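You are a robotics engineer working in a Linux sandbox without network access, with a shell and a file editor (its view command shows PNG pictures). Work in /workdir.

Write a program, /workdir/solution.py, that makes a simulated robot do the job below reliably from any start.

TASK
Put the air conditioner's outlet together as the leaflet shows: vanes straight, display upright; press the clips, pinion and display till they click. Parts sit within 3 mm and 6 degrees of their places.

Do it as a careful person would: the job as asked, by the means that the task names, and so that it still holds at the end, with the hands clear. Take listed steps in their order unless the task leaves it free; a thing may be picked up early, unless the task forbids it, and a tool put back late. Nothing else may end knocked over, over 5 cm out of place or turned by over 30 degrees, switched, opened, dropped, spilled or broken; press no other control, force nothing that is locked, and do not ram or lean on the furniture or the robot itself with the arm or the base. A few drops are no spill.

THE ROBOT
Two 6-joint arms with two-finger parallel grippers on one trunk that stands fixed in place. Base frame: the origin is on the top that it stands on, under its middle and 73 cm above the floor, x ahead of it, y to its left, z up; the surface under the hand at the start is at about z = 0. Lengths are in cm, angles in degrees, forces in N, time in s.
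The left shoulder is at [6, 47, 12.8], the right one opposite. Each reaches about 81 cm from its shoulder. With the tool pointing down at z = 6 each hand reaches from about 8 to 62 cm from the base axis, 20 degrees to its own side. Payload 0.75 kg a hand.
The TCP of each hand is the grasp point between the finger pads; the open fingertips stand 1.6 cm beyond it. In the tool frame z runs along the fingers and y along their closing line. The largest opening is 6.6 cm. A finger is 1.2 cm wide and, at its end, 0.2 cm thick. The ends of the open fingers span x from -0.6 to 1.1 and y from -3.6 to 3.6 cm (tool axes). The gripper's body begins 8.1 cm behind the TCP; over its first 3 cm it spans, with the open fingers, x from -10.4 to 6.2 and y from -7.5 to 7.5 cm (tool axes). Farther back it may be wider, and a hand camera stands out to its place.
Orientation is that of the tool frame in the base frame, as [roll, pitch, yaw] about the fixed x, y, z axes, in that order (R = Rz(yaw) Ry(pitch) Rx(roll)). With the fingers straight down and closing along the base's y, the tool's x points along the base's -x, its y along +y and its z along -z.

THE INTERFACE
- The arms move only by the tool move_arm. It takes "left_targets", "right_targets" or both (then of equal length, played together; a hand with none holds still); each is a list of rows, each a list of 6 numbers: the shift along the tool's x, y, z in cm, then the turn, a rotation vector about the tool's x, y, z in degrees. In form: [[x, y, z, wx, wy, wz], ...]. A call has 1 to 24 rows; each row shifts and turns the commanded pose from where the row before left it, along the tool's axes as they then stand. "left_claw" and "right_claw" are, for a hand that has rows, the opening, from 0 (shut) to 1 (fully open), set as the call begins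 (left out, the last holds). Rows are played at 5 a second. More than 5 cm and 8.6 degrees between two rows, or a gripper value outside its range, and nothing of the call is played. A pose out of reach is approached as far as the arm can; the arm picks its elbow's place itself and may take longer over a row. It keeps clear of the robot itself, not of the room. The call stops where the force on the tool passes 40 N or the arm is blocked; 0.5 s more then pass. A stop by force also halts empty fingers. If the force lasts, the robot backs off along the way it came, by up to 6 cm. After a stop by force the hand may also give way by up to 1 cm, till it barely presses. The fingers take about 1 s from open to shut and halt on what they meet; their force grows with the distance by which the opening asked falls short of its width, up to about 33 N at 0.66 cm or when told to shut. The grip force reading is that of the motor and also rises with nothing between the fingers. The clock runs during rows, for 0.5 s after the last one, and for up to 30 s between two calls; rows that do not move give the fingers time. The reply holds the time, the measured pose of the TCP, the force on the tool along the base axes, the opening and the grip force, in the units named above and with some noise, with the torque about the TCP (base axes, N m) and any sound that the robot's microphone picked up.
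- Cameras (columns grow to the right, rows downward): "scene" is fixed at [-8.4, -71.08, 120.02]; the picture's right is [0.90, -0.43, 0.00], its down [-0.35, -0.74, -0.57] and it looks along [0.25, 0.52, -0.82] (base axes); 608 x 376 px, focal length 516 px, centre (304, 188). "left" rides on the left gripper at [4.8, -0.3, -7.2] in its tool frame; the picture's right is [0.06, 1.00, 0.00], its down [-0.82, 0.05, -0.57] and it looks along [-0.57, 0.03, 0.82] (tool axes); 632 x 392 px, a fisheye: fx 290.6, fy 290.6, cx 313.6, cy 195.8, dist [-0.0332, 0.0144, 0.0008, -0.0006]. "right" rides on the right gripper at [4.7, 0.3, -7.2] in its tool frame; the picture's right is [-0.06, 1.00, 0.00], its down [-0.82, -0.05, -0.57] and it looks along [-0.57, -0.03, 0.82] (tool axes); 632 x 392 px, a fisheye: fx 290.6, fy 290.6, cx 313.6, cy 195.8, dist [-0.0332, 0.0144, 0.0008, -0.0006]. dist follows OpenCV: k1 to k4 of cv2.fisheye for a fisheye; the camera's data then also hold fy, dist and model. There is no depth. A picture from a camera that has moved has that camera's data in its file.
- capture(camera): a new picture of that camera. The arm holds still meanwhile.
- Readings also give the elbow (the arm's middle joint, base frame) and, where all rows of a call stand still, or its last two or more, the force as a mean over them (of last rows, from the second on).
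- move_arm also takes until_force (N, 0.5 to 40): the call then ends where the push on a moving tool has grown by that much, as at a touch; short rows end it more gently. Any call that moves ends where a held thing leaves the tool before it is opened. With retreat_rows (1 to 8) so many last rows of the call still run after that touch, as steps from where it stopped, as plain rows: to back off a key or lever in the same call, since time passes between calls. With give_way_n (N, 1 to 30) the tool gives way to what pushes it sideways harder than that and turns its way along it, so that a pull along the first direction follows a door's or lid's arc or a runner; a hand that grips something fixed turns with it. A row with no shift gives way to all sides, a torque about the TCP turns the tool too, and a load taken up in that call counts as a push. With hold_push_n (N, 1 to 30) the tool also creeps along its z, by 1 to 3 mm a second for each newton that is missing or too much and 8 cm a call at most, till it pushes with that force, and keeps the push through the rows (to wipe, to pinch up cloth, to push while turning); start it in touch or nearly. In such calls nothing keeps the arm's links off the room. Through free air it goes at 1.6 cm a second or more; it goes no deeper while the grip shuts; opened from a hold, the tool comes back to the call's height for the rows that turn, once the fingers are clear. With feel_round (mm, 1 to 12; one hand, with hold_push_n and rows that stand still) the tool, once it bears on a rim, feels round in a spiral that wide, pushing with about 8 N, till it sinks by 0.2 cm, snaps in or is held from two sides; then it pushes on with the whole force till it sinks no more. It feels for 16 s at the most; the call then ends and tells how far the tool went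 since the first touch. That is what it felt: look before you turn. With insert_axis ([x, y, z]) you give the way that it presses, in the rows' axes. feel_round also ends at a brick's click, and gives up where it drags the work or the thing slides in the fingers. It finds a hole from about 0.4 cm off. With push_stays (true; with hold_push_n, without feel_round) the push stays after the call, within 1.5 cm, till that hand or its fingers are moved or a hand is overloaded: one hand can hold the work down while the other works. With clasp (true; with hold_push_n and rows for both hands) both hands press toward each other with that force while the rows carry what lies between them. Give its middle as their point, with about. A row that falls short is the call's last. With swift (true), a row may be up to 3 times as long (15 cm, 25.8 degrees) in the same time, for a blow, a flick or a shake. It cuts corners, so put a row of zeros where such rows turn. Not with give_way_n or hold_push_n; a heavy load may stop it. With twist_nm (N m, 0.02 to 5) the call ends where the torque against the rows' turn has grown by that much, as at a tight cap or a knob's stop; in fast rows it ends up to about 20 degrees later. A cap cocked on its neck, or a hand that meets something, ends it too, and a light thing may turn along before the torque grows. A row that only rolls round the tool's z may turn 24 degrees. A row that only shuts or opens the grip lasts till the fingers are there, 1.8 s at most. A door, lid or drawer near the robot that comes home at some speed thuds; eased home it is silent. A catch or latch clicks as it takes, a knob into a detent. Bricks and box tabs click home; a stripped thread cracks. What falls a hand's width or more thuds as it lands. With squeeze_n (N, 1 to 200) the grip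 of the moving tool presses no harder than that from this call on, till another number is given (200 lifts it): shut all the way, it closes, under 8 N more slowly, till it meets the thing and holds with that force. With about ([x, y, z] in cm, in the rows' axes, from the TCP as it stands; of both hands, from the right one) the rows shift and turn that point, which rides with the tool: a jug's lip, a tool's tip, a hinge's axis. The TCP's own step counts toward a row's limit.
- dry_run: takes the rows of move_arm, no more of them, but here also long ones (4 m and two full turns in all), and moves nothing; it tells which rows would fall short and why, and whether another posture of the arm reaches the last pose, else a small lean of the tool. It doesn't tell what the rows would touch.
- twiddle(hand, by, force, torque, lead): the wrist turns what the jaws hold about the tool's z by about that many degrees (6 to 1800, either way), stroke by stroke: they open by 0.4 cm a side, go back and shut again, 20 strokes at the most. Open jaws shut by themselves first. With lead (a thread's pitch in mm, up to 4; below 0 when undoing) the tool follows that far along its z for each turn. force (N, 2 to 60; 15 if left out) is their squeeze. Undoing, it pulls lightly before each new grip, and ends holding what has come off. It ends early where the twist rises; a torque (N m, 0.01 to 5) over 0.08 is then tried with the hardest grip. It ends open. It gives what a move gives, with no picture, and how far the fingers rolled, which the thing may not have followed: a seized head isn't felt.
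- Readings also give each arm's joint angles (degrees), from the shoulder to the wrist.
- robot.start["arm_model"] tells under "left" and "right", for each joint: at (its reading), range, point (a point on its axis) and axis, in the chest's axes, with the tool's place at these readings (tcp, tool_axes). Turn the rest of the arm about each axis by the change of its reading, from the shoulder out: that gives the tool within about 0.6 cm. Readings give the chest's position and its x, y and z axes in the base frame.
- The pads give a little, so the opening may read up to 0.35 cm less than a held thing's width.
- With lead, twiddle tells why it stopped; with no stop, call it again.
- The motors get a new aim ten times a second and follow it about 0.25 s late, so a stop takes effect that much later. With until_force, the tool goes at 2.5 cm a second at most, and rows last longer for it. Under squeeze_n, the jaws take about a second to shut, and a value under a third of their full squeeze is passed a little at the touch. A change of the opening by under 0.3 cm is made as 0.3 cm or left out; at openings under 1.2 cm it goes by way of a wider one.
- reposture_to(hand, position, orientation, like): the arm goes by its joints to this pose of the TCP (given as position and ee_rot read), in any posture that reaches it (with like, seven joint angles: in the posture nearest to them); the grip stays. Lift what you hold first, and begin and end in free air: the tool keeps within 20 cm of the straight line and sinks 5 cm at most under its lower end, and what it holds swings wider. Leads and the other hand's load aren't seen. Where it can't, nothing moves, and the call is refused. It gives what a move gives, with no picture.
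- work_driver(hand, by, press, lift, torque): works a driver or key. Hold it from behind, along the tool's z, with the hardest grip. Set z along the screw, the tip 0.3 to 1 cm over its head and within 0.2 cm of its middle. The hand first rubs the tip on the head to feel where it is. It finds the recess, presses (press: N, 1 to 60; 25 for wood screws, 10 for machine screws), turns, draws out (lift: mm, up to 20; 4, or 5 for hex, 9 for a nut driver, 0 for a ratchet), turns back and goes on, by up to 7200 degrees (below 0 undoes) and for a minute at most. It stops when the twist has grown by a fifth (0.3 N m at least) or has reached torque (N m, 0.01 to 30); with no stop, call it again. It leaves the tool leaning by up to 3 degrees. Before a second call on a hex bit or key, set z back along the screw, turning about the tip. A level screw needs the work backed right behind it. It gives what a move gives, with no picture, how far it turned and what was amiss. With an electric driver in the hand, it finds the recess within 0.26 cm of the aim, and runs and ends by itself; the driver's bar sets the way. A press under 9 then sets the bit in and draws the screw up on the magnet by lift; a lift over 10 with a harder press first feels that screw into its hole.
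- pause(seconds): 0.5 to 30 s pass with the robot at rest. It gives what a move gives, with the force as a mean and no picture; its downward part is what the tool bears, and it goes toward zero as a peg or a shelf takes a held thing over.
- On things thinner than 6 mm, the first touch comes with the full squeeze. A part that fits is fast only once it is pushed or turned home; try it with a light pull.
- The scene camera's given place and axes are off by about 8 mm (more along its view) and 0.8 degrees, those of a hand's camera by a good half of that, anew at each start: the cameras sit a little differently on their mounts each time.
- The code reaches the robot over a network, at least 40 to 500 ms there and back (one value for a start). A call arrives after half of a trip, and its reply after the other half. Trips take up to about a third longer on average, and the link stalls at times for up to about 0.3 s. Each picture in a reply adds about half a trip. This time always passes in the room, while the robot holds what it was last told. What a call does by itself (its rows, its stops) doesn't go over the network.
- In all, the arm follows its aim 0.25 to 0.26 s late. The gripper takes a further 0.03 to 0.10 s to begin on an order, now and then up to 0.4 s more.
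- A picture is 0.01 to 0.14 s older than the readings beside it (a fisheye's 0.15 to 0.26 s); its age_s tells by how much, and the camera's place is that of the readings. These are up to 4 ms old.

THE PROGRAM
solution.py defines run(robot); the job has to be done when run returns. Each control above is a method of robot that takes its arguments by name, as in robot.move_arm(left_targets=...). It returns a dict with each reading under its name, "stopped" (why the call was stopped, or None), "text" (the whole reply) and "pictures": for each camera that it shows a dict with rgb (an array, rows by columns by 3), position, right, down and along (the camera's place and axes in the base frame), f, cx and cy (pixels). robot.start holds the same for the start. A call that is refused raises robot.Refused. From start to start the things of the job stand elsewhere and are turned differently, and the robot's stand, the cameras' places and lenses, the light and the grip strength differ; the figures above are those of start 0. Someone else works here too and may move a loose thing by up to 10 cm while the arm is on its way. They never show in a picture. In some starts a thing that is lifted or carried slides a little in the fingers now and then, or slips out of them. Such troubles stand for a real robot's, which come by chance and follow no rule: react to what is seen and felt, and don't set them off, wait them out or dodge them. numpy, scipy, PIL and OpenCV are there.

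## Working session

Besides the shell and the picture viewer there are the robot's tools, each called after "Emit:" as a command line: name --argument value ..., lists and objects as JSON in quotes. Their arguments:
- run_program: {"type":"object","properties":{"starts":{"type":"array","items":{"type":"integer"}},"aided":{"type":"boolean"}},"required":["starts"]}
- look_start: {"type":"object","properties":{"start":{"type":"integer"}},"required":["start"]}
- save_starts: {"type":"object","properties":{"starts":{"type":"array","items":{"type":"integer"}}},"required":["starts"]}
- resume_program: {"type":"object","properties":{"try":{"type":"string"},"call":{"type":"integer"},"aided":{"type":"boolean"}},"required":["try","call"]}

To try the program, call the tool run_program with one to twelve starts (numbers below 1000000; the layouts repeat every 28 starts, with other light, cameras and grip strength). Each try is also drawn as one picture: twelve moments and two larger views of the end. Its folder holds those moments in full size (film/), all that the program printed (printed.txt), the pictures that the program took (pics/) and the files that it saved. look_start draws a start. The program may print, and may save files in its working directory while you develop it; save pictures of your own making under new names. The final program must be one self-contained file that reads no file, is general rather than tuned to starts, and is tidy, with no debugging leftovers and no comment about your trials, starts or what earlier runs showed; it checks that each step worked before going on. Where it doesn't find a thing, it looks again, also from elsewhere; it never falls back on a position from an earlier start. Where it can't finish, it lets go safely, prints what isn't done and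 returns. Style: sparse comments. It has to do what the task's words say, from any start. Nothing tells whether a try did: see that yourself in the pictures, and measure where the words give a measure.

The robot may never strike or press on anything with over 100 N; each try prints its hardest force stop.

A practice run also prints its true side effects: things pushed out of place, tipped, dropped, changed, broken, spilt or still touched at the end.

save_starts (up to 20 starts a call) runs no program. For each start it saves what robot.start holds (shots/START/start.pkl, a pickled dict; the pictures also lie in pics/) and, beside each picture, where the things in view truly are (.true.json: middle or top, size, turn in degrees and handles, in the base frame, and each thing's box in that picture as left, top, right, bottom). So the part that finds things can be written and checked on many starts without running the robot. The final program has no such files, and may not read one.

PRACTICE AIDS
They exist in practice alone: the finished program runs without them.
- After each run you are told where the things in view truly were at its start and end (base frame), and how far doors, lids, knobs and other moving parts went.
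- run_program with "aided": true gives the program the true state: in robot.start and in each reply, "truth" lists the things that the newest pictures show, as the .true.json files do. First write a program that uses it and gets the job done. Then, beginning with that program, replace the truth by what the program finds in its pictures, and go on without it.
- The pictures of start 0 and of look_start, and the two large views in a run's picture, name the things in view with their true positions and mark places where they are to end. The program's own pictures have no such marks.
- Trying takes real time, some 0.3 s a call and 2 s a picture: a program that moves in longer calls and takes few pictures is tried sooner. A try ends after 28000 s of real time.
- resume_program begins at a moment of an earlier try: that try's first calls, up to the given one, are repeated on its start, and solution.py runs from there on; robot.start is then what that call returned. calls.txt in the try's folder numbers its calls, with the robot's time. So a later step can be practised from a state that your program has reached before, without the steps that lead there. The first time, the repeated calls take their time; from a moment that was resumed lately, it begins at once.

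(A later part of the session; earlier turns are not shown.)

Emit:
run_program --starts '[78,79,80,81,82,85,86,87]'

```text
start 78: the program ran to its end; ended at 3153 s after 1909 calls; force stops 0; side effects: none; picture: runs/029_start78/film.png
truly, at the start (base frame, cm): air vane middle [30.0, 37.7, 3.5], turned -98.0 degrees; air vane middle [29.4, 33.6, 3.5], turned -98.0 degrees; air vane middle [28.8, 29.4, 3.5], turned -98.0 degrees; air vane middle [28.2, 25.2, 3.5], turned -98.0 degrees; air vane middle [38.7, 36.5, 3.5], turned -98.0 degrees; air vane middle [38.1, 32.3, 3.5], turned -98.0 degrees; air vane middle [37.5, 28.2, 3.5], turned -98.0 degrees; air vane middle [36.9, 24.0, 3.5], turned -98.0 degrees; link bar middle [39.9, -39.9, 1.2], turned 115.0 degrees; link bar middle [37.4, -6.1, 1.2], turned -87.0 degrees; louvre flap middle [43.6, -4.0, 1.6], turned -90.0 degrees; swing motor middle [25.5, -27.5, 1.5], turned 59.0 degrees; bearing clip middle [17.1, -7.2, 0.6], turned 37.0 degrees; bearing clip middle [50.6, -42.8, 0.6], turned 94.0 degrees; drive pinion middle [34.3, -26.9, 0.9], turned 141.0 degrees; display module middle [45.8, -28.1, 1.1], turned 44.0 degrees
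truly, at the end (base frame, cm): air vane middle [29.8, -4.5, 3.5], turned -90.0 degrees; air vane middle [29.8, -11.5, 3.5], turned -89.0 degrees; air vane middle [29.8, 3.5, 3.5], turned -89.0 degrees; air vane middle [29.8, 10.5, 3.5], turned -90.0 degrees; air vane middle [29.8, -8.0, 3.5], turned -90.0 degrees; air vane middle [29.8, -15.0, 3.5], turned -89.0 degrees; air vane middle [29.8, 0.0, 3.5], turned -89.0 degrees; air vane middle [29.8, 7.0, 3.5], turned -90.0 degrees; link bar middle [31.7, -9.8, 5.2], turned -90.0 degrees; link bar middle [31.6, 5.3, 5.2], turned -90.0 degrees; louvre flap middle [22.6, -2.3, 3.2], turned -90.0 degrees; swing motor middle [30.1, -24.6, 1.1], turned 64.0 degrees; bearing clip middle [24.0, 12.8, 3.6], turned -90.0 degrees; bearing clip middle [24.0, -17.4, 3.6], turned 90.0 degrees; drive pinion middle [34.3, -26.9, 0.9], turned 141.0 degrees; display module middle [45.8, -28.1, 1.1], turned 44.0 degrees
DROP vane [28.7 -6.1  5.5] t1202
the vane has slipped out
the fingers missed the vane
DROP motor [ 29.7 -20.3   6.9] t2548
the motor has slipped out
Stopped: a motor was not found
Not done: motor, pinion, display
MB 282 cpu 250 calls 1639 pics 231 clock 3153

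start 79: the program ran to its end; ended at 328 s after 242 calls; force stops 0; side effects: none; picture: runs/029_start79/film.png
truly, at the start (base frame, cm): air vane middle [18.8, 38.1, 3.5], turned -72.0 degrees; air vane middle [20.2, 34.1, 3.5], turned -72.0 degrees; air vane middle [21.5, 30.1, 3.5], turned -72.0 degrees; air vane middle [22.8, 26.1, 3.5], turned -72.0 degrees; air vane middle [27.2, 40.9, 3.5], turned -72.0 degrees; air vane middle [28.5, 36.9, 3.5], turned -72.0 degrees; air vane middle [29.8, 32.9, 3.5], turned -72.0 degrees; air vane middle [31.2, 28.9, 3.5], turned -72.0 degrees; link bar middle [11.1, -30.6, 1.2], turned 60.0 degrees; link bar middle [15.1, -18.6, 1.2], turned -177.0 degrees; louvre flap middle [42.2, 5.8, 1.6], turned -99.0 degrees; swing motor middle [45.1, -37.9, 1.5], turned 164.0 degrees; bearing clip middle [41.1, -25.1, 0.6], turned 56.0 degrees; bearing clip middle [13.1, -33.5, 0.6], turned -179.0 degrees; drive pinion middle [12.9, -4.2, 0.9], turned 61.0 degrees; display module middle [34.8, -29.6, 1.1], turned 105.0 degrees
truly, at the end (base frame, cm): air vane middle [18.8, 38.1, 3.5], turned -72.0 degrees; air vane middle [20.2, 34.1, 3.5], turned -72.0 degrees; air vane middle [21.5, 30.1, 3.5], turned -72.0 degrees; air vane middle [22.8, 26.1, 3.5], turned -72.0 degrees; air vane middle [27.2, 40.9, 3.5], turned -72.0 degrees; air vane middle [28.5, 36.9, 3.5], turned -72.0 degrees; air vane middle [29.8, 32.9, 3.5], turned -72.0 degrees; air vane middle [31.2, 28.9, 3.5], turned -72.0 degrees; link bar middle [11.1, -30.6, 1.2], turned 60.0 degrees; link bar middle [15.1, -18.6, 1.2], turned -177.0 degrees; louvre flap middle [42.2, 5.8, 1.6], turned -99.0 degrees; swing motor middle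 [45.1, -37.9, 1.5], turned 164.0 degrees; bearing clip middle [41.1, -25.1, 0.6], turned 56.0 degrees; bearing clip middle [13.1, -33.5, 0.6], turned -179.0 degrees; drive pinion middle [12.9, -4.2, 0.9], turned 61.0 degrees; display module middle [34.8, -29.6, 1.1], turned 105.0 degrees
f.stock():
               ~~~~~~~~~~^^
  File "solution.py", line 1461, in stock
    pegs = np.array([(self.tray.pose @ peg)[:3, 3] for peg in TRAY_PEGS])
                      ^^^^^^^^^^^^^^
AttributeError: 'NoneType' object has no attribute 'pose'

MB 218 cpu 24 calls 184 pics 55 clock 328

start 80: the program ran to its end; ended at 2375 s after 1646 calls; force stops 0; side effects: none; picture: runs/029_start80/film.png
truly, at the start (base frame, cm): air vane middle [24.3, 35.5, 3.5], turned -105.0 degrees; air vane middle [23.2, 31.5, 3.5], turned -105.0 degrees; air vane middle [22.1, 27.4, 3.5], turned -105.0 degrees; air vane middle [21.0, 23.3, 3.5], turned -105.0 degrees; air vane middle [32.8, 33.3, 3.5], turned -105.0 degrees; air vane middle [31.7, 29.2, 3.5], turned -105.0 degrees; air vane middle [30.6, 25.2, 3.5], turned -105.0 degrees; air vane middle [29.6, 21.1, 3.5], turned -105.0 degrees; link bar middle [35.4, -14.6, 1.7], turned -93.0 degrees; link bar middle [14.8, -27.0, 1.2], turned 58.0 degrees; louvre flap middle [42.1, -7.4, 1.6], turned -89.0 degrees; swing motor middle [40.8, -29.0, 1.5], turned -60.0 degrees; bearing clip middle [12.7, -15.6, 0.6], turned 74.0 degrees; bearing clip middle [24.5, -26.3, 0.6], turned -67.0 degrees; drive pinion middle [52.3, -33.2, 0.9], turned 163.0 degrees; display module middle [46.3, -41.9, 1.1], turned 0.0 degrees
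truly, at the end (base frame, cm): air vane middle [29.8, -4.5, 3.5], turned -91.0 degrees; air vane middle [29.8, -11.5, 3.5], turned -91.0 degrees; air vane middle [29.8, 0.0, 3.5], turned -89.0 degrees; air vane middle [29.8, 7.0, 3.5], turned -89.0 degrees; air vane middle [29.8, -8.0, 3.5], turned -91.0 degrees; air vane middle [29.8, -15.0, 3.5], turned -90.0 degrees; air vane middle [29.8, 3.5, 3.5], turned -90.0 degrees; air vane middle [29.8, 10.5, 3.5], turned -89.0 degrees; link bar middle [31.7, 5.3, 5.2], turned -90.0 degrees; link bar middle [31.7, -9.7, 5.2], turned 90.0 degrees; louvre flap middle [22.6, -2.2, 3.2], turned -90.0 degrees; swing motor middle [29.4, -20.3, 2.3], turned -90.0 degrees; bearing clip middle [24.0, 12.8, 3.6], turned -90.0 degrees; bearing clip middle [24.0, -17.3, 3.6], turned 91.0 degrees; drive pinion middle [29.8, -20.3, 3.7], turned -153.0 degrees; display module middle [29.0, 15.8, 2.0], turned -90.0 degrees
DROP flap [39.8 -6.  10. ] t1452
the flap has slipped out
DROP clip [ 23.8 -25.6   6.1] t1793
the clip has slipped out
DROP display [15.6 -1.1  9.4] t2252
the display has slipped out
The outlet is put together.
MB 277 cpu 238 calls 1456 pics 181 clock 2375

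start 81: the program ran to its end; ended at 991 s after 665 calls; force stops 0; side effects: none; picture: runs/029_start81/film.png
truly, at the start (base frame, cm): air vane middle [24.0, 37.2, 3.5], turned -120.0 degrees; air vane middle [21.9, 33.6, 3.5], turned -120.0 degrees; air vane middle [19.7, 30.0, 3.5], turned -120.0 degrees; air vane middle [17.6, 26.3, 3.5], turned -120.0 degrees; air vane middle [31.6, 32.8, 3.5], turned -120.0 degrees; air vane middle [29.5, 29.2, 3.5], turned -120.0 degrees; air vane middle [27.3, 25.5, 3.5], turned -120.0 degrees; air vane middle [25.2, 21.9, 3.5], turned -120.0 degrees; link bar middle [15.9, -5.4, 1.2], turned 46.0 degrees; link bar middle [28.0, -51.0, 1.2], turned -51.0 degrees; louvre flap middle [42.5, -4.0, 1.6], turned -83.0 degrees; swing motor middle [17.3, -15.6, 1.5], turned -164.0 degrees; bearing clip middle [26.7, -44.0, 0.6], turned 164.0 degrees; bearing clip middle [38.5, -37.1, 0.6], turned -141.0 degrees; drive pinion middle [12.1, -20.1, 0.9], turned -45.0 degrees; display module middle [65.1, -27.7, 1.1], turned -53.0 degrees
truly, at the end (base frame, cm): air vane middle [24.0, 37.2, 3.5], turned -120.0 degrees; air vane middle [21.9, 33.6, 3.5], turned -120.0 degrees; air vane middle [19.8, 30.0, 3.5], turned -120.0 degrees; air vane middle [17.6, 26.3, 3.5], turned -120.0 degrees; air vane middle [31.6, 32.8, 3.5], turned -120.0 degrees; air vane middle [29.5, 29.2, 3.5], turned -120.0 degrees; air vane middle [27.4, 25.5, 3.5], turned -120.0 degrees; air vane middle [36.5, 7.9, 0.6], turned 5.0 degrees; link bar middle [15.9, -5.4, 1.2], turned 46.0 degrees; link bar middle [28.0, -51.0, 1.2], turned -51.0 degrees; louvre flap middle [42.6, -4.0, 1.6], turned -83.0 degrees; swing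 motor middle [17.3, -15.6, 1.5], turned -164.0 degrees; bearing clip middle [26.7, -44.0, 0.6], turned 164.0 degrees; bearing clip middle [38.5, -37.1, 0.6], turned -141.0 degrees; drive pinion middle [12.1, -20.1, 0.9], turned -45.0 degrees; display module middle [65.1, -27.7, 1.1], turned -53.0 degrees
DROP vane [26.9 16.4  9.5] t407
the vane has slipped out
Stopped: a vane was not found
Not done: vane 1, vane 2, vane 3, vane 4, vane 5, vane 6, vane 7, vane 8, left link bar, right link bar, flap, left clip, right clip, motor, pinion, display
MB 222 cpu 125 calls 492 pics 136 clock 990

start 82: the program ran to its end; ended at 4919 s after 2853 calls; force stops 0; side effects: none; picture: runs/029_start82/film.png
truly, at the start (base frame, cm): air vane middle [22.0, 38.2, 3.5], turned -119.0 degrees; air vane middle [19.9, 34.5, 3.5], turned -119.0 degrees; air vane middle [17.9, 30.8, 3.5], turned -119.0 degrees; air vane middle [15.9, 27.1, 3.5], turned -119.0 degrees; air vane middle [29.7, 34.0, 3.5], turned -119.0 degrees; air vane middle [27.7, 30.3, 3.5], turned -119.0 degrees; air vane middle [25.7, 26.6, 3.5], turned -119.0 degrees; air vane middle [23.7, 22.9, 3.5], turned -119.0 degrees; link bar middle [36.9, -37.9, 0.8], turned -47.0 degrees; link bar middle [47.6, -35.9, 1.2], turned -14.0 degrees; louvre flap middle [40.1, -3.3, 1.6], turned -92.0 degrees; swing motor middle [26.6, -27.0, 1.5], turned 174.0 degrees; bearing clip middle [17.2, -28.7, 0.6], turned 48.0 degrees; bearing clip middle [45.0, -27.5, 0.6], turned 176.0 degrees; drive pinion middle [7.1, -30.3, 0.9], turned -145.0 degrees; display module middle [21.6, -46.8, 1.1], turned 110.0 degrees
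truly, at the end (base frame, cm): air vane middle [29.8, -4.5, 3.5], turned -90.0 degrees; air vane middle [29.8, -8.0, 3.5], turned -90.0 degrees; air vane middle [29.8, -15.0, 3.5], turned -88.0 degrees; air vane middle [29.8, 0.0, 3.5], turned -89.0 degrees; air vane middle [29.8, -11.5, 3.5], turned -90.0 degrees; air vane middle [29.8, 3.5, 3.5], turned -89.0 degrees; air vane middle [29.8, 7.0, 3.5], turned -89.0 degrees; air vane middle [29.8, 10.5, 3.5], turned -89.0 degrees; link bar middle [31.6, -9.8, 5.2], turned -90.0 degrees; link bar middle [31.6, 5.2, 5.2], turned 90.0 degrees; louvre flap middle [22.6, -2.2, 3.2], turned -90.0 degrees; swing motor middle [29.4, -20.3, 2.3], turned -88.0 degrees; bearing clip middle [24.0, 12.8, 3.6], turned -90.0 degrees; bearing clip middle [24.0, -17.4, 3.6], turned 90.0 degrees; drive pinion middle [32.0, -16.1, 1.7], turned 147.0 degrees; display module middle [21.6, -46.8, 1.1], turned 110.0 degrees
DROP vane [28.7 18.4  9.3] t724
the vane has slipped out
DROP link bar [16.9 14.6  9.3] t2202
the link bar has slipped out
the right arm has no free way
DROP clip [23.2 12.4  9.3] t2823
the clip has slipped out
the left arm has no free way
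the fingers missed the motor
the fingers missed the motor
the fingers missed the motor
the fingers could not get round the motor
the motor would not go in
the motor would not go in
the fingers missed the pinion
the fingers missed the pinion
the fingers missed the pinion
Stopped: a pinion was not found
Not done: pinion, display
MB 391 cpu 414 calls 2479 pics 330 clock 4918

start 85: the program ran to its end; ended at 1643 s after 1151 calls; force stops 0; side effects: none; picture: runs/029_start85/film.png
truly, at the start (base frame, cm): air vane middle [25.8, 39.6, 3.5], turned -99.0 degrees; air vane middle [25.2, 35.4, 3.5], turned -99.0 degrees; air vane middle [24.5, 31.3, 3.5], turned -99.0 degrees; air vane middle [23.9, 27.1, 3.5], turned -99.0 degrees; air vane middle [34.5, 38.2, 3.5], turned -99.0 degrees; air vane middle [33.9, 34.1, 3.5], turned -99.0 degrees; air vane middle [33.2, 29.9, 3.5], turned -99.0 degrees; air vane middle [32.6, 25.8, 3.5], turned -99.0 degrees; link bar middle [8.7, -19.8, 1.2], turned 136.0 degrees; link bar middle [21.1, -26.0, 1.9], turned 55.0 degrees; louvre flap middle [33.9, -2.4, 1.6], turned -87.0 degrees; swing motor middle [-1.8, -19.0, 1.5], turned 76.0 degrees; bearing clip middle [40.9, -28.4, 0.6], turned 175.0 degrees; bearing clip middle [29.7, -34.2, 0.6], turned -49.0 degrees; drive pinion middle [55.1, -19.6, 0.9], turned 117.0 degrees; display module middle [32.4, -25.2, 1.1], turned -128.0 degrees
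truly, at the end (base frame, cm): air vane middle [24.8, 0.5, 3.5], turned -90.0 degrees; air vane middle [24.8, -6.5, 3.5], turned -90.0 degrees; air vane middle [24.8, 8.5, 3.5], turned -90.0 degrees; air vane middle [24.8, 15.5, 3.5], turned -90.0 degrees; air vane middle [24.8, -3.0, 3.5], turned -90.0 degrees; air vane middle [24.8, -10.0, 3.5], turned -90.0 degrees; air vane middle [24.8, 5.0, 3.5], turned -90.0 degrees; air vane middle [24.8, 12.1, 3.5], turned -89.0 degrees; link bar middle [26.6, -4.7, 5.2], turned 90.0 degrees; link bar middle [26.6, 10.2, 5.2], turned 90.0 degrees; louvre flap middle [41.9, -1.5, 0.4], turned -86.0 degrees; swing motor middle [-1.8, -19.0, 1.5], turned 76.0 degrees; bearing clip middle [40.9, -28.4, 0.6], turned 175.0 degrees; bearing clip middle [29.7, -34.2, 0.6], turned -49.0 degrees; drive pinion middle [55.1, -19.6, 0.9], turned 117.0 degrees; display module middle [32.4, -25.2, 1.1], turned -128.0 degrees
DROP flap [35.8 -2.1  7.1] t1439
the flap has slipped out
Stopped: the flap could not be put in
Not done: flap, left clip, right clip, motor, pinion, display
MB 214 cpu 133 calls 991 pics 160 clock 1643

start 86: the program ran to its end; ended at 1236 s after 863 calls; force stops 0; side effects: none; picture: runs/029_start86/film.png
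truly, at the start (base frame, cm): air vane middle [17.9, 36.2, 3.5], turned -77.0 degrees; air vane middle [18.8, 32.1, 3.5], turned -77.0 degrees; air vane middle [19.8, 28.0, 3.5], turned -77.0 degrees; air vane middle [20.7, 23.9, 3.5], turned -77.0 degrees; air vane middle [26.4, 38.2, 3.5], turned -77.0 degrees; air vane middle [27.4, 34.1, 3.5], turned -77.0 degrees; air vane middle [28.3, 30.0, 3.5], turned -77.0 degrees; air vane middle [29.3, 25.9, 3.5], turned -77.0 degrees; link bar middle [24.1, -45.3, 1.2], turned 140.0 degrees; link bar middle [17.3, -23.9, 1.2], turned -74.0 degrees; louvre flap middle [41.0, 4.7, 1.6], turned -85.0 degrees; swing motor middle [57.5, -22.1, 1.5], turned -65.0 degrees; bearing clip middle [35.0, -37.4, 0.6], turned 155.0 degrees; bearing clip middle [31.7, -24.4, 0.6], turned 14.0 degrees; drive pinion middle [48.0, 1.3, 0.9], turned -154.0 degrees; display module middle [41.2, -46.8, 1.1], turned -139.0 degrees
truly, at the end (base frame, cm): air vane middle [18.0, 36.4, 3.5], turned -77.0 degrees; air vane middle [17.4, 30.2, 3.5], turned -79.0 degrees; air vane middle [29.8, 3.5, 3.5], turned -90.0 degrees; air vane middle [29.8, 7.0, 3.5], turned -90.0 degrees; air vane middle [26.5, 38.3, 3.5], turned -77.0 degrees; air vane middle [27.5, 34.2, 3.5], turned -77.0 degrees; air vane middle [29.8, 0.0, 3.5], turned -90.0 degrees; air vane middle [29.8, 10.5, 3.5], turned -90.0 degrees; link bar middle [24.1, -45.3, 1.2], turned 140.0 degrees; link bar middle [17.3, -23.9, 1.2], turned -74.0 degrees; louvre flap middle [41.0, 4.7, 1.6], turned -85.0 degrees; swing motor middle [57.5, -22.1, 1.5], turned -65.0 degrees; bearing clip middle [35.0, -37.4, 0.6], turned 155.0 degrees; bearing clip middle [31.7, -24.4, 0.6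], turned 14.0 degrees; drive pinion middle [48.0, 1.3, 0.9], turned -154.0 degrees; display module middle [41.2, -46.8, 1.1], turned -139.0 degrees
DROP vane [18.9 30.3  9.7] t754
the vane has slipped out
Stopped: a vane was not found
Not done: vane 5, vane 6, vane 7, vane 8, left link bar, right link bar, flap, left clip, right clip, motor, pinion, display
MB 219 cpu 113 calls 686 pics 143 clock 1236

start 87: the program ran to its end; ended at 2957 s after 1819 calls; force stops 0; side effects: none; picture: runs/029_start87/film.png
truly, at the start (base frame, cm): air vane middle [34.3, 41.9, 3.5], turned -122.0 degrees; air vane middle [32.1, 38.3, 3.5], turned -122.0 degrees; air vane middle [29.8, 34.7, 3.5], turned -122.0 degrees; air vane middle [27.6, 31.2, 3.5], turned -122.0 degrees; air vane middle [41.7, 37.3, 3.5], turned -122.0 degrees; air vane middle [39.5, 33.7, 3.5], turned -122.0 degrees; air vane middle [37.3, 30.1, 3.5], turned -122.0 degrees; air vane middle [35.1, 26.5, 3.5], turned -122.0 degrees; link bar middle [39.6, -49.7, 1.2], turned -33.0 degrees; link bar middle [52.0, -42.7, 1.2], turned -77.0 degrees; louvre flap middle [45.9, -0.4, 1.6], turned -89.0 degrees; swing motor middle [41.9, -34.4, 1.5], turned -65.0 degrees; bearing clip middle [39.6, -6.4, 0.6], turned 5.0 degrees; bearing clip middle [18.2, -17.0, 0.6], turned 60.0 degrees; drive pinion middle [19.6, -26.4, 0.9], turned -37.0 degrees; display module middle [56.6, -30.0, 1.1], turned -65.0 degrees
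truly, at the end (base frame, cm): air vane middle [29.8, -4.5, 3.5], turned -90.0 degrees; air vane middle [29.8, -11.5, 3.5], turned -90.0 degrees; air vane middle [29.8, 0.0, 3.5], turned -91.0 degrees; air vane middle [29.8, 7.0, 3.5], turned -91.0 degrees; air vane middle [29.8, -8.0, 3.5], turned -90.0 degrees; air vane middle [29.8, -15.0, 3.5], turned -90.0 degrees; air vane middle [29.8, 3.5, 3.5], turned -91.0 degrees; air vane middle [29.8, 10.5, 3.5], turned -91.0 degrees; link bar middle [31.6, -9.8, 5.2], turned 90.0 degrees; link bar middle [31.6, 5.3, 5.2], turned 90.0 degrees; louvre flap middle [22.6, -2.2, 3.2], turned -90.0 degrees; swing motor middle [29.3, -20.3, 2.3], turned -90.0 degrees; bearing clip middle [24.0, 12.9, 3.6], turned -90.0 degrees; bearing clip middle [24.0, -17.4, 3.6], turned 90.0 degrees; drive pinion middle [29.7, -20.3, 3.7], turned -22.0 degrees; display module middle [29.0, 15.8, 1.9], turned -90.0 degrees
the right arm has no free way
DROP motor [ 36.2 -24.9   5.4] t2321
the motor has slipped out
DROP pinion [ 20.  -26.    4.1] t2451
the pinion has slipped out
the pinion would not go in
DROP display [11.3 -4.3  9.5] t2822
the display has slipped out
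The outlet is put together.
MB 280 cpu 258 calls 1614 pics 195 clock 2957
```

```bash
cd /workdir && ls && wc -l src/*.py && cat build.py ed.py slips.py
```

```text
build.py
debug.py
dev.py
ed.py
kin.py
lib0.py
pics
runs
shots
slips.py
solution.py
src
src_v1
src_v2
src_v3
src_v4
src_v5
start0
tmp
tools_m.py
  262 src/a_geometry.py
  181 src/b_parts.py
  217 src/c_vision.py
  204 src/d_find.py
  285 src/e_arm.py
  229 src/f_bench.py
  148 src/g_scout.py
  127 src/h_plan.py
  201 src/i_hands.py
  138 src/j_job.py
 1992 total
import glob,sys
src=''.join(open(f).read() for f in sorted(glob.glob('/workdir/src/[a-y]_*.py')))
for extra in sys.argv[1:]: src+='\n\n'+open(extra).read()
open('/workdir/solution.py','w').write(src)
def sub(f,a,b):
    f='/workdir/'+(f if '.' in f else __import__('glob').glob('src/'+f+'_*.py',root_dir='/workdir')[0]); s=open(f).read(); assert s.count(a)==1,(f,s.count(a),a); open(f,'w').write(s.replace(a,b))
def between(f,a,b,new):
    f='/workdir/'+(f if '.' in f else __import__('glob').glob('src/'+f+'_*.py',root_dir='/workdir')[0]); s=open(f).read(); assert s.count(a)==1,(f,s.count(a),a); i=s.index(a); j=s.index(b,i+1) if b else len(s); open(f,'w').write(s[:i]+new+s[j:])
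# start is told apart by its readings; plan: (kind name, nth carry of that kind, fraction of the way)
_seed=None
def _follow(self,arm,path,f=Bench.follow):
    global _seed
    if _seed is None:
        r=np.random.default_rng(int(abs(self.robot.start['left_position'][0]*1e4+self.robot.start['right_position'][1]*1e2)))
        kinds=['vane','link bar','flap','clip','motor','pinion','display']; n=dict(vane=8,clip=3); n['link bar']=2
        _seed={k:[int(r.integers(n.get(k,1))),r.uniform(.05,1)] for k in r.choice(kinds,3,replace=False,p=[.25,.15,.1,.14,.12,.12,.12])}
        log('SLIPS',_seed)
    if arm.held and path is not None and arm.held.kind.name in _seed and not arm.empty:
        s=_seed[arm.held.kind.name]; s[0]-=1
        if s[0]==-1:
            i=max(1,int(len(path)*s[1])); f(self,arm,path[:i]); print('DROP',arm.held.kind.name,(arm.pose@arm.grip)[:3,3].round(1),'t%.0f'%DBG['t'])
            arm.set_fingers(min(arm.width+1.5,6.6)); self.robot.pause(seconds=1); arm.set_fingers(0); path=path[i:] or path[-1:]
    return f(self,arm,path)
Bench.follow=_follow
```

```bash
cd /workdir && cat src/a_geometry.py src/b_parts.py
```

```text
from collections import namedtuple
from contextlib import suppress
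from functools import cached_property, lru_cache
from itertools import product

import cv2
import numpy as np
from scipy.linalg import block_diag
from scipy.spatial import ConvexHull
from scipy.spatial.transform import Rotation

X, Y, Z = np.eye(3)
norm = np.linalg.norm


# ---------------------------------------------------------------- poses (4 x 4, cm, degrees)

def move(x, y=None, z=None):
    T = np.eye(4)
    T[:3, 3] = x if y is None else (x, y, z)
    return T


def turn(axis, degrees, about=(0, 0, 0)):
    T = np.eye(4)
    T[:3, :3] = Rotation.from_rotvec(np.asarray(axis, float) * degrees, degrees=True).as_matrix()
    T[:3, 3] = about - T[:3, :3] @ about
    return T


def inv(T):
    out = np.eye(4)
    out[:3, :3] = T[:3, :3].T
    out[:3, 3] = -T[:3, :3].T @ T[:3, 3]
    return out


def apply(T, points):
    return np.asarray(points, float) @ T[:3, :3].T + T[:3, 3]


def rotvec(R):
    return Rotation.from_matrix(R[:3, :3]).as_rotvec(degrees=True)


def nudge(v, about):
    """The motion that shifts the point `about` by v[:3] and turns round it by v[3:]."""
    return move(v[:3]) @ turn(v[3:], 1, np.asarray(about, float))


def nudges(v, about):
    out = np.tile(np.eye(4), (len(v), 1, 1))
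    out[:, :3, :3] = Rotation.from_rotvec(v[:, 3:], degrees=True).as_matrix()
    out[:, :3, 3] = v[:, :3] + about - (out[:, :3, :3] @ np.asarray(about)[..., None])[..., 0]
    return out


def swivel(a, b):
    """The least turn that takes direction a to direction b."""
    axis = np.cross(a, b)
    return turn(unit(axis if norm(axis) > 1e-6 else np.cross(a, (.6, .8, 0) if abs(a[2]) > .1 else Z)), angle(a, b))


def gap(A, B, about=None):
    """The six numbers v for which nudge(v, about) @ A is B."""
    about = A[:3, 3] if about is None else about
    D = B @ inv(A)
    return np.r_[apply(D, about) - about, rotvec(D)]


def dot(a, b):
    return sum(a[..., i] * b[..., i] for i in range(a.shape[-1]))


def unit(v):
    v = np.asarray(v, float)
    return v / (norm(v, axis=-1, keepdims=True) + 1e-12)


def wrap(degrees, period=360):
    return (degrees + period / 2) % period - period / 2


def heading(v):
    return np.degrees(np.arctan2(v[1], v[0]))


def flat(T):
    """The level pose on the table under T."""
    return move(*T[:2, 3], 0) @ turn(Z, heading(T[:3, 0]))


def angle(a, b):
    return np.degrees(np.arccos(np.clip(unit(a) @ unit(b), -1, 1)))


# ---------------------------------------------------------------- shapes made of convex solids

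class Solid:
    """The convex hull of two matching rings of corners."""

    def __init__(self, ring0, ring1, colour, round_=False):
        a, b = np.asarray(ring0, float), np.asarray(ring1, float)
        n = len(a)
        self.corners = np.vstack([a, b])
        self.centre = (self.corners.min(0) + self.corners.max(0)) / 2
        self.radius = norm(self.corners - self.centre, axis=1).max()
        self.colour, self.round = np.asarray(colour, float), round_
        a2, b2 = np.roll(a, -1, 0), np.roll(b, -1, 0)
        normals = unit(np.vstack([np.cross(b2 - a, b - a2), np.cross(a, a2).sum(0), np.cross(b, b2).sum(0)]))
        anchors = np.vstack([(a + a2 + b + b2) / 4, a.mean(0), b.mean(0)])
        normals *= np.sign(((anchors - self.corners.mean(0)) * normals).sum(1))[:, None]
        self.normals, self.offsets = normals, (normals * anchors).sum(1)
        self.edges = []
        for i in range(n):
            self.edges += [(a[i], a2[i], i, n, False), (b[i], b2[i], i, n + 1, False)]
            bend = angle(normals[i], normals[(i - 1) % n])
            self.edges.append((a[i], b[i], i, (i - 1) % n, round_ and bend < 50))

    def moved(self, T):
        return Solid(*np.split(apply(T, self.corners), 2), self.colour, self.round)

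    def distance(self, points):
        return (self.normals @ points.T - self.offsets[:, None]).max(0)


def prism(outline, lo, hi, colour, axis=2, round_=False):
    outline = np.asarray(outline, float)
    return Solid(np.insert(outline, axis, lo, 1), np.insert(outline, axis, hi, 1), colour, round_)


def box(x0, x1, y0, y1, z0, z1, colour):
    return prism([(x0, y0), (x1, y0), (x1, y1), (x0, y1)], z0, z1, colour)


def rod(u, v, r0, lo, hi, colour, r1=None, axis=2, sides=16):
    t = np.arange(sides) * 2 * np.pi / sides
    ring = np.c_[np.cos(t), np.sin(t)] * (1 + 1.6 / sides ** 2)
    r1 = r0 if r1 is None else r1
    return Solid(np.insert((u, v) + r0 * ring, axis, lo, 1), np.insert((u, v) + r1 * ring, axis, hi, 1), colour, True)


class Shape:
    def __init__(self, solids, spacing=0.12, counts=None, rough=0.0):
        self.solids, self.rough = solids, rough
        self.corners = np.vstack([s.corners for s in solids])
        self.lo, self.hi = self.corners.min(0), self.corners.max(0)
        self.centre, self.radius = (self.lo + self.hi) / 2, norm(self.hi - self.lo) / 2
        self.centres = np.array([s.centre for s in solids])
        self.radii = np.array([s.radius for s in solids])
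        edges = [(a, b, s.normals[i], s.normals[j], soft) for s in solids for a, b, i, j, soft in s.edges]
        a, b, n1, n2, soft = (np.array(column) for column in zip(*edges))
        length = norm(b - a, axis=1)
        if counts is None:
            counts = np.maximum(1, np.round(np.minimum(length, 2 + (length - 2) / 3) / spacing)).astype(int)
        self.counts = counts
        e = np.repeat(np.arange(len(a)), counts)
        t = np.concatenate([(np.arange(c) + .5) / c for c in counts])
        self.points = a[e] + t[:, None] * (b - a)[e]
        self.tangents, self.n1, self.n2, self.soft = unit(b - a)[e], n1[e], n2[e], soft[e]
        self.outer = self.distance(self.points) > -.01

    def distance(self, points):
        return np.min([s.distance(points) for s in self.solids], axis=0)

    @cached_property
    def skin(self):
        """Points spread over the surface, with their normals, their colours and the area each stands for."""
        rng, found = np.random.default_rng(0), []
        hulls = [ConvexHull(s.corners) for s in self.solids]
        shares = np.array([h.area for h in hulls]) ** .7
        for solid, hull, share in zip(self.solids, hulls, shares / shares.sum()):
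            facets, n = hull.points[hull.simplices], int(900 * share) + 1
            areas = norm(np.cross(facets[:, 1] - facets[:, 0], facets[:, 2] - facets[:, 0]), axis=1)
            i = np.searchsorted(areas.cumsum() / areas.sum(), (np.arange(n) + .5) / n)
            points = (rng.dirichlet((1, 1, 1), n)[..., None] * facets[i]).sum(1)
            found.append(np.c_[points, hull.equations[i, :3], np.tile([*solid.colour, hull.area / n], (n, 1))])
        found = rng.permutation(np.vstack(found))
        found = found[self.distance(found[:, :3] + .005 * found[:, 3:6]) > 0]
        return found[:, :3], found[:, 3:6], found[:, 6:9], found[:, 9]

    @cached_property
    def stances(self):
        """The poses in which it can lie on a table, and how likely each is."""
        volumes = [ConvexHull(s.corners).volume for s in self.solids]
        middle = np.average([s.corners.mean(0) for s in self.solids], 0, volumes)
        planes = ConvexHull(self.corners).equations
        poses, odds = [], []
        for plane in np.unique(planes.round(5), axis=0):
            height = -plane[:3] @ middle - plane[3]
            if (planes @ [*(middle + height * plane[:3]), 1]).max() < 1e-3:
                poses.append(move(0, 0, height) @ swivel(plane[:3], -Z) @ move(-middle))
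                odds.append(ConvexHull(apply(poses[-1], self.corners)[self.corners @ plane[:3] + plane[3] > -.02, :2]).volume)
        return np.array(poses), np.sqrt(odds) / np.sqrt(odds).sum()


class Body:
    def __init__(self, shape, pose):
        self.shape, self.pose = shape, pose

    @property
    def middle(self):
        return apply(self.pose, self.shape.centre)

    def distance(self, points, reach=3.0):
        """Signed distance of points from the body, capped at `reach`."""
        local = apply(inv(self.pose), points)
        out = np.full(len(local), reach)
        near = np.flatnonzero(((local > self.shape.lo - reach) & (local < self.shape.hi + reach)).all(1))
        if len(near):
            out[near] = np.minimum(reach, self.shape.distance(local[near]))
        return out


def clearance(ours, theirs, reach=2.0):
    """The least distance between two sets of bodies, capped at `reach`."""
    least = reach
    for a in ours:
        for b in theirs:
            if norm(a.middle - b.middle) < a.shape.radius + b.shape.radius + reach:
                for one, other in ((a, b), (b, a)):
                    least = min(least, one.distance(apply(other.pose, other.shape.points[::2]), reach).min())
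    return least


def lowest(bodies):
    return min(apply(b.pose, b.shape.corners)[:, 2].min() for b in bodies)


def cast(origin, rays, bodies):
    """For each ray: how far it gets, the index of the body hit (-1: the table) and the colour seen."""
    depth = np.where(rays[:, 2] < -1e-3, -origin[2] / np.minimum(rays[:, 2], -1e-3), 1e3)
    which = np.full(len(rays), -1)
    colour = np.tile(TABLE, (len(rays), 1))
    for k, body in enumerate(bodies):
        shape, back = body.shape, inv(body.pose)
        o, d = apply(back, origin), rays @ back[:3, :3].T
        c = shape.centre - o
        near = np.flatnonzero(c @ c - np.maximum(d @ c, 0) ** 2 < shape.radius ** 2)
        if not len(near):
            continue
        c = shape.centres - o
        close = c @ d[near].T > np.sqrt(np.maximum(dot(c, c) - shape.radii ** 2, 0))[:, None]
        close[dot(c, c) < shape.radii ** 2] = True
        for j in np.flatnonzero(close.any(1)):
            solid, i = shape.solids[j], near[close[j]]
            slope = solid.normals @ d[i].T + 1e-12
            t = (solid.offsets - solid.normals @ o)[:, None] / slope
            entry = np.where(slope < 0, t, -1e9)
            first = entry.max(0)
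            hit = (first < np.where(slope > 0, t, 1e9).min(0)) & (first > 0) & (first < depth[i])
            i = i[hit]
            depth[i], which[i] = first[hit], k
            colour[i] = shaded(solid.colour, solid.normals @ body.pose[2, :3])[entry[:, hit].argmax(0)]
    return depth, which, colour


def shaded(colour, up):
    return colour * (.55 + .45 * np.maximum(up, -.4))[..., None]


TABLE = np.array([105., 78, 60])


# ---------------------------------------------------------------- the parts
# Housing axes: x toward its tall wall, y toward the display, z up. Each part's axes are parallel to
# these when it is in its place.

WHITE, FLOOR, GREY, BLACK = (200, 200, 200), (130, 132, 136), (130, 132, 136), (43, 40, 36)
BLUE, WOOD, CREAM, BRASS = (76, 113, 163), (185, 150, 98), (202, 190, 161), (143, 110, 54)
DECK = .8
PEG_X, PEG_TOP = 1.38, 2.49
PEG_Y = [12.75, 9.25, 5.75, 2.25, -2.25, -5.75, -9.25, -12.75]
POST_X, POST_Y, POST_TOP = -3.22, 15.1, 3.8
SLOT, RIM = 2.6, 1.59
CRANK = 3.0
MOTOR_AT, DISPLAY_AT = (2.58, -18.06), (1.78, 18.06)


def housing_shape():
    s = [box(-6.42, 6.42, -20.2, 20.2, 0, DECK, WHITE), box(-6.03, 6.02, -14.3, 14.3, DECK, DECK + .01, FLOOR),
         box(6.02, 6.42, -20.2, 20.2, DECK, 2.89, WHITE), box(-6.42, -6.03, -14.38, 14.38, DECK, 2.76, WHITE)]
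    s += [rod(PEG_X, y, .215, DECK, PEG_TOP, WHITE, sides=10) for y in PEG_Y]
    for side in (-1, 1):
        y0, y1 = side * POST_Y - .58, side * POST_Y + .58
        s += [box(POST_X - .99, POST_X + .99, y0, y1, DECK, SLOT, WHITE),
              box(POST_X - .99, POST_X - .41, y0, y1, SLOT, POST_TOP, WHITE),
              box(POST_X + .41, POST_X + .99, y0, y1, SLOT, POST_TOP, WHITE),
              box(6.42, 8.35, side * 17 - 1.2, side * 17 + 1.2, 0, .5, (170, 170, 176))]
    (x, y), (u, v) = DISPLAY_AT, MOTOR_AT
    rims = [(x - 3.19, x - 2.85, y - 1.97, y + 1.97), (x + 2.85, x + 3.19, y - 1.97, y + 1.97),
            (x - 2.85, x + 2.85, y - 1.97, y - 1.63), (x - 2.85, x + 2.85, y + 1.63, y + 1.97),
            (u - 3.41, u - 2.9, v - 1.96, v + 1.96), (u + 1.45, u + 1.96, v - 1.96, v + 1.96),
            (u - 2.9, u + 1.45, v - 1.96, v - 1.45), (u - 2.9, u + 1.45, v + 1.45, v + 1.96),
            (u - 2.9, u - 1.45, v - 1.45, v - .8), (u - 2.9, u - 1.45, v + .8, v + 1.45)]
    return Shape(s + [box(*rim, DECK, RIM, WHITE) for rim in rims])


def vane_shape():
    blade = [(-1.38, 2.25), (1.77, 2.25), (1.77, 5.15), (1.43, 5.48), (-1.04, 4.87), (-1.38, 4.53)]
    return Shape([rod(0, 0, .64, 0, 2.07, BLACK), rod(0, 0, .64, 2.07, 2.56, BLACK, .13),
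                  prism(blade, -.118, .118, BLACK, axis=1), box(.3, 3.77, -.118, .118, 0, 2.98, BLACK),
                  rod(CRANK, 0, .49, 2.98, 3.18, BLACK, sides=12), rod(CRANK, 0, .205, 3.18, 4.12, BLACK, sides=8),
                  rod(CRANK, 0, .205, 4.12, 4.36, BLACK, .05, sides=8)])


def bar_shape():
    ends = [-6.2] + [(i - 1.5) * 3.5 + k * .33 for i in range(4) for k in (-1, 1)] + [6.2]
    s = [box(-.65, -.33, -6.2, 6.2, 0, .4, GREY), box(.33, .65, -6.2, 6.2, 0, .4, GREY)]
    s += [box(-.33, .33, a, b, 0, .4, GREY) for a, b in zip(ends[::2], ends[1::2])]
    return Shape(s + [box(-.45, .45, -.64, .64, .4, 2.4, GREY)])


def flap_shape():
    section = [(-3.69, -.24), (-3.69, -.15), (-2.4, .4), (-.8, .66), (.2, .5), (.8, .08), (.8, -.2), (-1, -.35)]
    return Shape([prism(section, -14.13, 14.13, WHITE, axis=1, round_=True),
                  rod(0, 0, .28, -16, -14.1, WHITE, axis=1, sides=12), rod(0, 0, .28, 14.1, 16, WHITE, axis=1, sides=12)])


def clip_shape():
    return Shape([box(-1.35, 1.35, -.6, .6, 1.06, 1.5, BLUE), box(-1.35, -1.07, -.6, .6, 0, 1.06, BLUE),
                  box(1.07, 1.35, -.6, .6, 0, 1.06, BLUE)], .07)


def motor_shape():
    return Shape([rod(0, 0, 1.4, 0, 1.89, (71, 48, 30), sides=24), rod(0, 0, 1.4, 1.89, 1.9, (152, 147, 132), sides=24),
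                  box(-2.21, -1.1, -.75, .75, 0, 1.67, (42, 64, 116)), rod(0, 0, .45, 1.9, 2.1, BRASS),
                  rod(0, 0, .25, 2.1, 2.9, BRASS, sides=12)])


def pinion_shape():
    return Shape([rod(0, 0, .65, 0, .86, CREAM), rod(0, 0, 1.07, .86, 1.7, CREAM, sides=24)], rough=.04)


def display_shape():
    return Shape([box(-2.8, 2.8, -1.6, 1.6, 0, 2.2, (46, 46, 46)), box(-2.32, 2.32, -1.3, 1.3, 2.2, 2.21, (34, 34, 36)),
                  box(-1.39, -1.0, -.54, .54, 2.21, 2.22, (95, 166, 194))])


@lru_cache(40)
def fingers_shape(opening):
    """Both fingers in tool axes; only their straight front part is matched with pictures."""
    def ring(side, x0, x1, y0, y1, z):
        return [(x, side * (opening / 2 + y), z) for x, y in ((x0, y0), (x1, y0), (x1, y1), (x0, y1))]

    s = []
    for side in (-1, 1):
        rings = [ring(side, -.19, .81, 0, .15, TIP), ring(side, -1.83, 1.72, .45, 2.21, -3),
                 ring(side, -2.8, 2.7, .6, 2.7, -4.8), ring(side, -2.4, 2.3, .6, 2.7, -8.1)]
        s += [Solid(a, b, (34, 34, 34)) for a, b in zip(rings, rings[1:])]
    shape = Shape(s, .06)
    shape.outer &= shape.points[:, 2] > -2.2
    return shape


TIP = 1.62
PAD = np.array([.31, 0, TIP])
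HOUSING, VANE, BAR, FLAP = housing_shape(), vane_shape(), bar_shape(), flap_shape()
CLIP, MOTOR, PINION, DISPLAY = clip_shape(), motor_shape(), pinion_shape(), display_shape()
FLAP_ENDS = flap_shape()
FLAP_ENDS.outer &= abs(FLAP_ENDS.points[:, 1]) > 14.05
TRAY = Shape([box(-2.78, 13.53, -8.58, 8.58, 0, .8, WOOD)])
TRAY_PEGS = [move(8.8 * row, 4.2 * (i - 1.5), .8) for row in (0, 1) for i in range(4)]
FULL_TRAY = Shape(TRAY.solids + [s.moved(T) for T in TRAY_PEGS for s in VANE.solids[:4]], .3)
BAR_REST = Shape([box(-4.5, 4.5, -4, -3, 0, 1.2, WOOD), box(-4.5, 4.5, 3, 4, 0, 1.2, WOOD), box(-.7, .7, -3, 3, 0, .45, WOOD)])
FLAP_REST = Shape([box(-4.55, .95, y - .5, y + .5, 0, 1.2, WOOD) for y in (-9, 9)] + [box(-2.45, -1.1, -8.5, 8.5, 0, .6, WOOD)])
LEAFLET = Shape([prism([(0, 0), (12, 27.5), (13, 0)], -20.7, 20.7, (230, 222, 210), axis=1),
                 box(13, 25, -20.7, 20.7, 0, .2, WHITE)], .7)
PALM = Shape([box(-2.4, 2.4, -7.5, 7.5, -11.1, -8.1, BLACK), box(-10.4, 6.2, -3.5, 3.5, -14, -8.1, BLACK),
              box(3.8, 6, -1.5, 1.5, -8.1, -7, BLACK), box(-5, 5, -5, 5, -23, -11.1, BLACK)], .7)
POLE = Shape([rod(0, 0, 4.6, 0, 4.5, BLACK), rod(0, 0, 2.4, 4.5, 60, BLACK)], .7)
ARM_BASE = Shape([rod(0, 0, 10.2, 0, 1, BLACK), rod(0, 0, 6.6, 1, 9.5, BLACK), rod(0, 0, 4.8, 9.5, 18, BLACK)], .7)


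PITCHES = np.arange(-180, 180, 5)
Grasps = namedtuple('Grasps', 'poses widths costs fitting')


class Kind:
    """A sort of part: how it is first found lying, which turns leave it alike, and where it can be pinched.

    A pinch is a point, a closing axis, a width and a cost. The first `fitting` of them serve to put it in its place,
    which guides it over the last `entry` cm. It may be let go on the table `slop` degrees off its stance.
    """

    def __init__(self, name, shape, usual, twins, pinches, entry, fitting=1, prop=0, slop=15, clicks=False):
        self.name, self.shape, self.twins, self.pinches = name, shape, [np.eye(4), *twins], pinches
        self.usual = np.array(usual), np.ones(len(usual)) / len(usual)
        self.entry, self.fitting, self.prop, self.slop, self.clicks = entry, fitting, prop, slop, clicks

    @cached_property
    def grasps(self):
        """Poses of the tool on the part, for each pinch from all round its closing axis."""
        found = []
        for (i, (point, axis, width, cost)), sign, shallow in product(enumerate(self.pinches), (1, -1), (0, .3, .6)):
            down = -Z if abs(axis[2]) < .5 else X
            fingers = fingers_shape(round(width + .15, 2))
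            probes = fingers.points[fingers.points[:, 2] > -3][::5]
            for pitch in PITCHES:
                G = np.eye(4)
                G[:3, :3] = turn(axis, pitch)[:3, :3] @ np.c_[np.cross(sign * axis, down), sign * axis, down]
                G[:3, 3] = point - G[:3, :3] @ (PAD + (shallow - .5) * Z)
                free = self.shape.distance(apply(G, probes)).min() > -.03
                found.append((G, width, cost + 5 * shallow if free else np.inf, i < self.fitting and abs(pitch) <= 30))
        return Grasps(*map(np.array, zip(*found)))


UPRIGHT, HALF_TURN = [np.eye(4)], [turn(Z, 180)]
VANES = Kind('vane', VANE, UPRIGHT, [],
             [((.1, 0, 3.8), Y, .24, 0), ((.2, 0, 4), X, 3.15, 3), ((0, 0, 2.6), Z, 5.2, 5)], 1.69, slop=0)
BARS = Kind('link bar', BAR, UPRIGHT * 2 + [turn(Y, 96)], HALF_TURN,
            [((0, 0, 1.45), X, .9, 0), ((0, 0, 1.45), Y, 1.28, 1)], 1.18, fitting=2, prop=8, slop=25)
FLAPS = Kind('flap', FLAP, UPRIGHT, [], [((-1.445, y, -.15), X, 4.49, abs(y) / 3) for y in (0, -3, 3)], 1., fitting=3, prop=3, slop=0)
CLIPS = Kind('clip', CLIP, [turn(X, 90)], HALF_TURN,
             [((0, 0, .95), X, 2.7, 0), ((0, 0, 1.2), Y, 1.2, 2)] + [((x, 0, .75), Z, 1.5, 4) for x in (-1.18, 1.18)],
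             .96, clicks=True)
MOTORS = Kind('motor', MOTOR, UPRIGHT, [], [((0, 0, 1.55), apply(turn(Z, a), Y), 2.8, abs(a) / 20) for a in (0, -30, 30)]
              + [((-.4, 0, 1.2), X, 3.61, 3)], .79, fitting=3)
PINIONS = Kind('pinion', PINION, UPRIGHT, [turn(Z, a) for a in range(30, 360, 30)],
               [((0, 0, 1.25), apply(turn(Z, a), Y), 2.16, 0) for a in range(0, 180, 30)], .8, fitting=6, clicks=True)
DISPLAYS = Kind('display', DISPLAY, UPRIGHT, [], [((0, 0, 1.6), Y, 3.2, 0), ((0, 0, 1.6), X, 5.6, 3)], .79, clicks=True)

Seat = namedtuple('Seat', 'name kind at')
VANE_SEATS = [Seat('vane %d' % (i + 1), VANES, (PEG_X, y, DECK)) for i, y in enumerate(PEG_Y)]
SEATS = [*VANE_SEATS,
         Seat('left link bar', BARS, (PEG_X + CRANK, 7.5, DECK + 3.18)),
         Seat('right link bar', BARS, (PEG_X + CRANK, -7.5, DECK + 3.18)),
         Seat('flap', FLAPS, (POST_X, 0, SLOT + .48)),
         Seat('left clip', CLIPS, (POST_X, POST_Y, POST_TOP - .96)),
         Seat('right clip', CLIPS, (POST_X, -POST_Y, POST_TOP - .96)),
         Seat('motor', MOTORS, (*MOTOR_AT, DECK)),
         Seat('pinion', PINIONS, (*MOTOR_AT, DECK + 2.1)),
         Seat('display', DISPLAYS, (*DISPLAY_AT, DECK))]


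class Part(Body):
    def __init__(self, kind):
        super().__init__(kind.shape, None)
        self.kind, self.seat, self.lost_at = kind, None, None
        self.handled = self.fallen = self.faint = self.offered = self.clicked = False

    def lose(self, where):
        self.pose, self.seat, self.lost_at, self.fallen = None, None, where * (1, 1, 0), True
```

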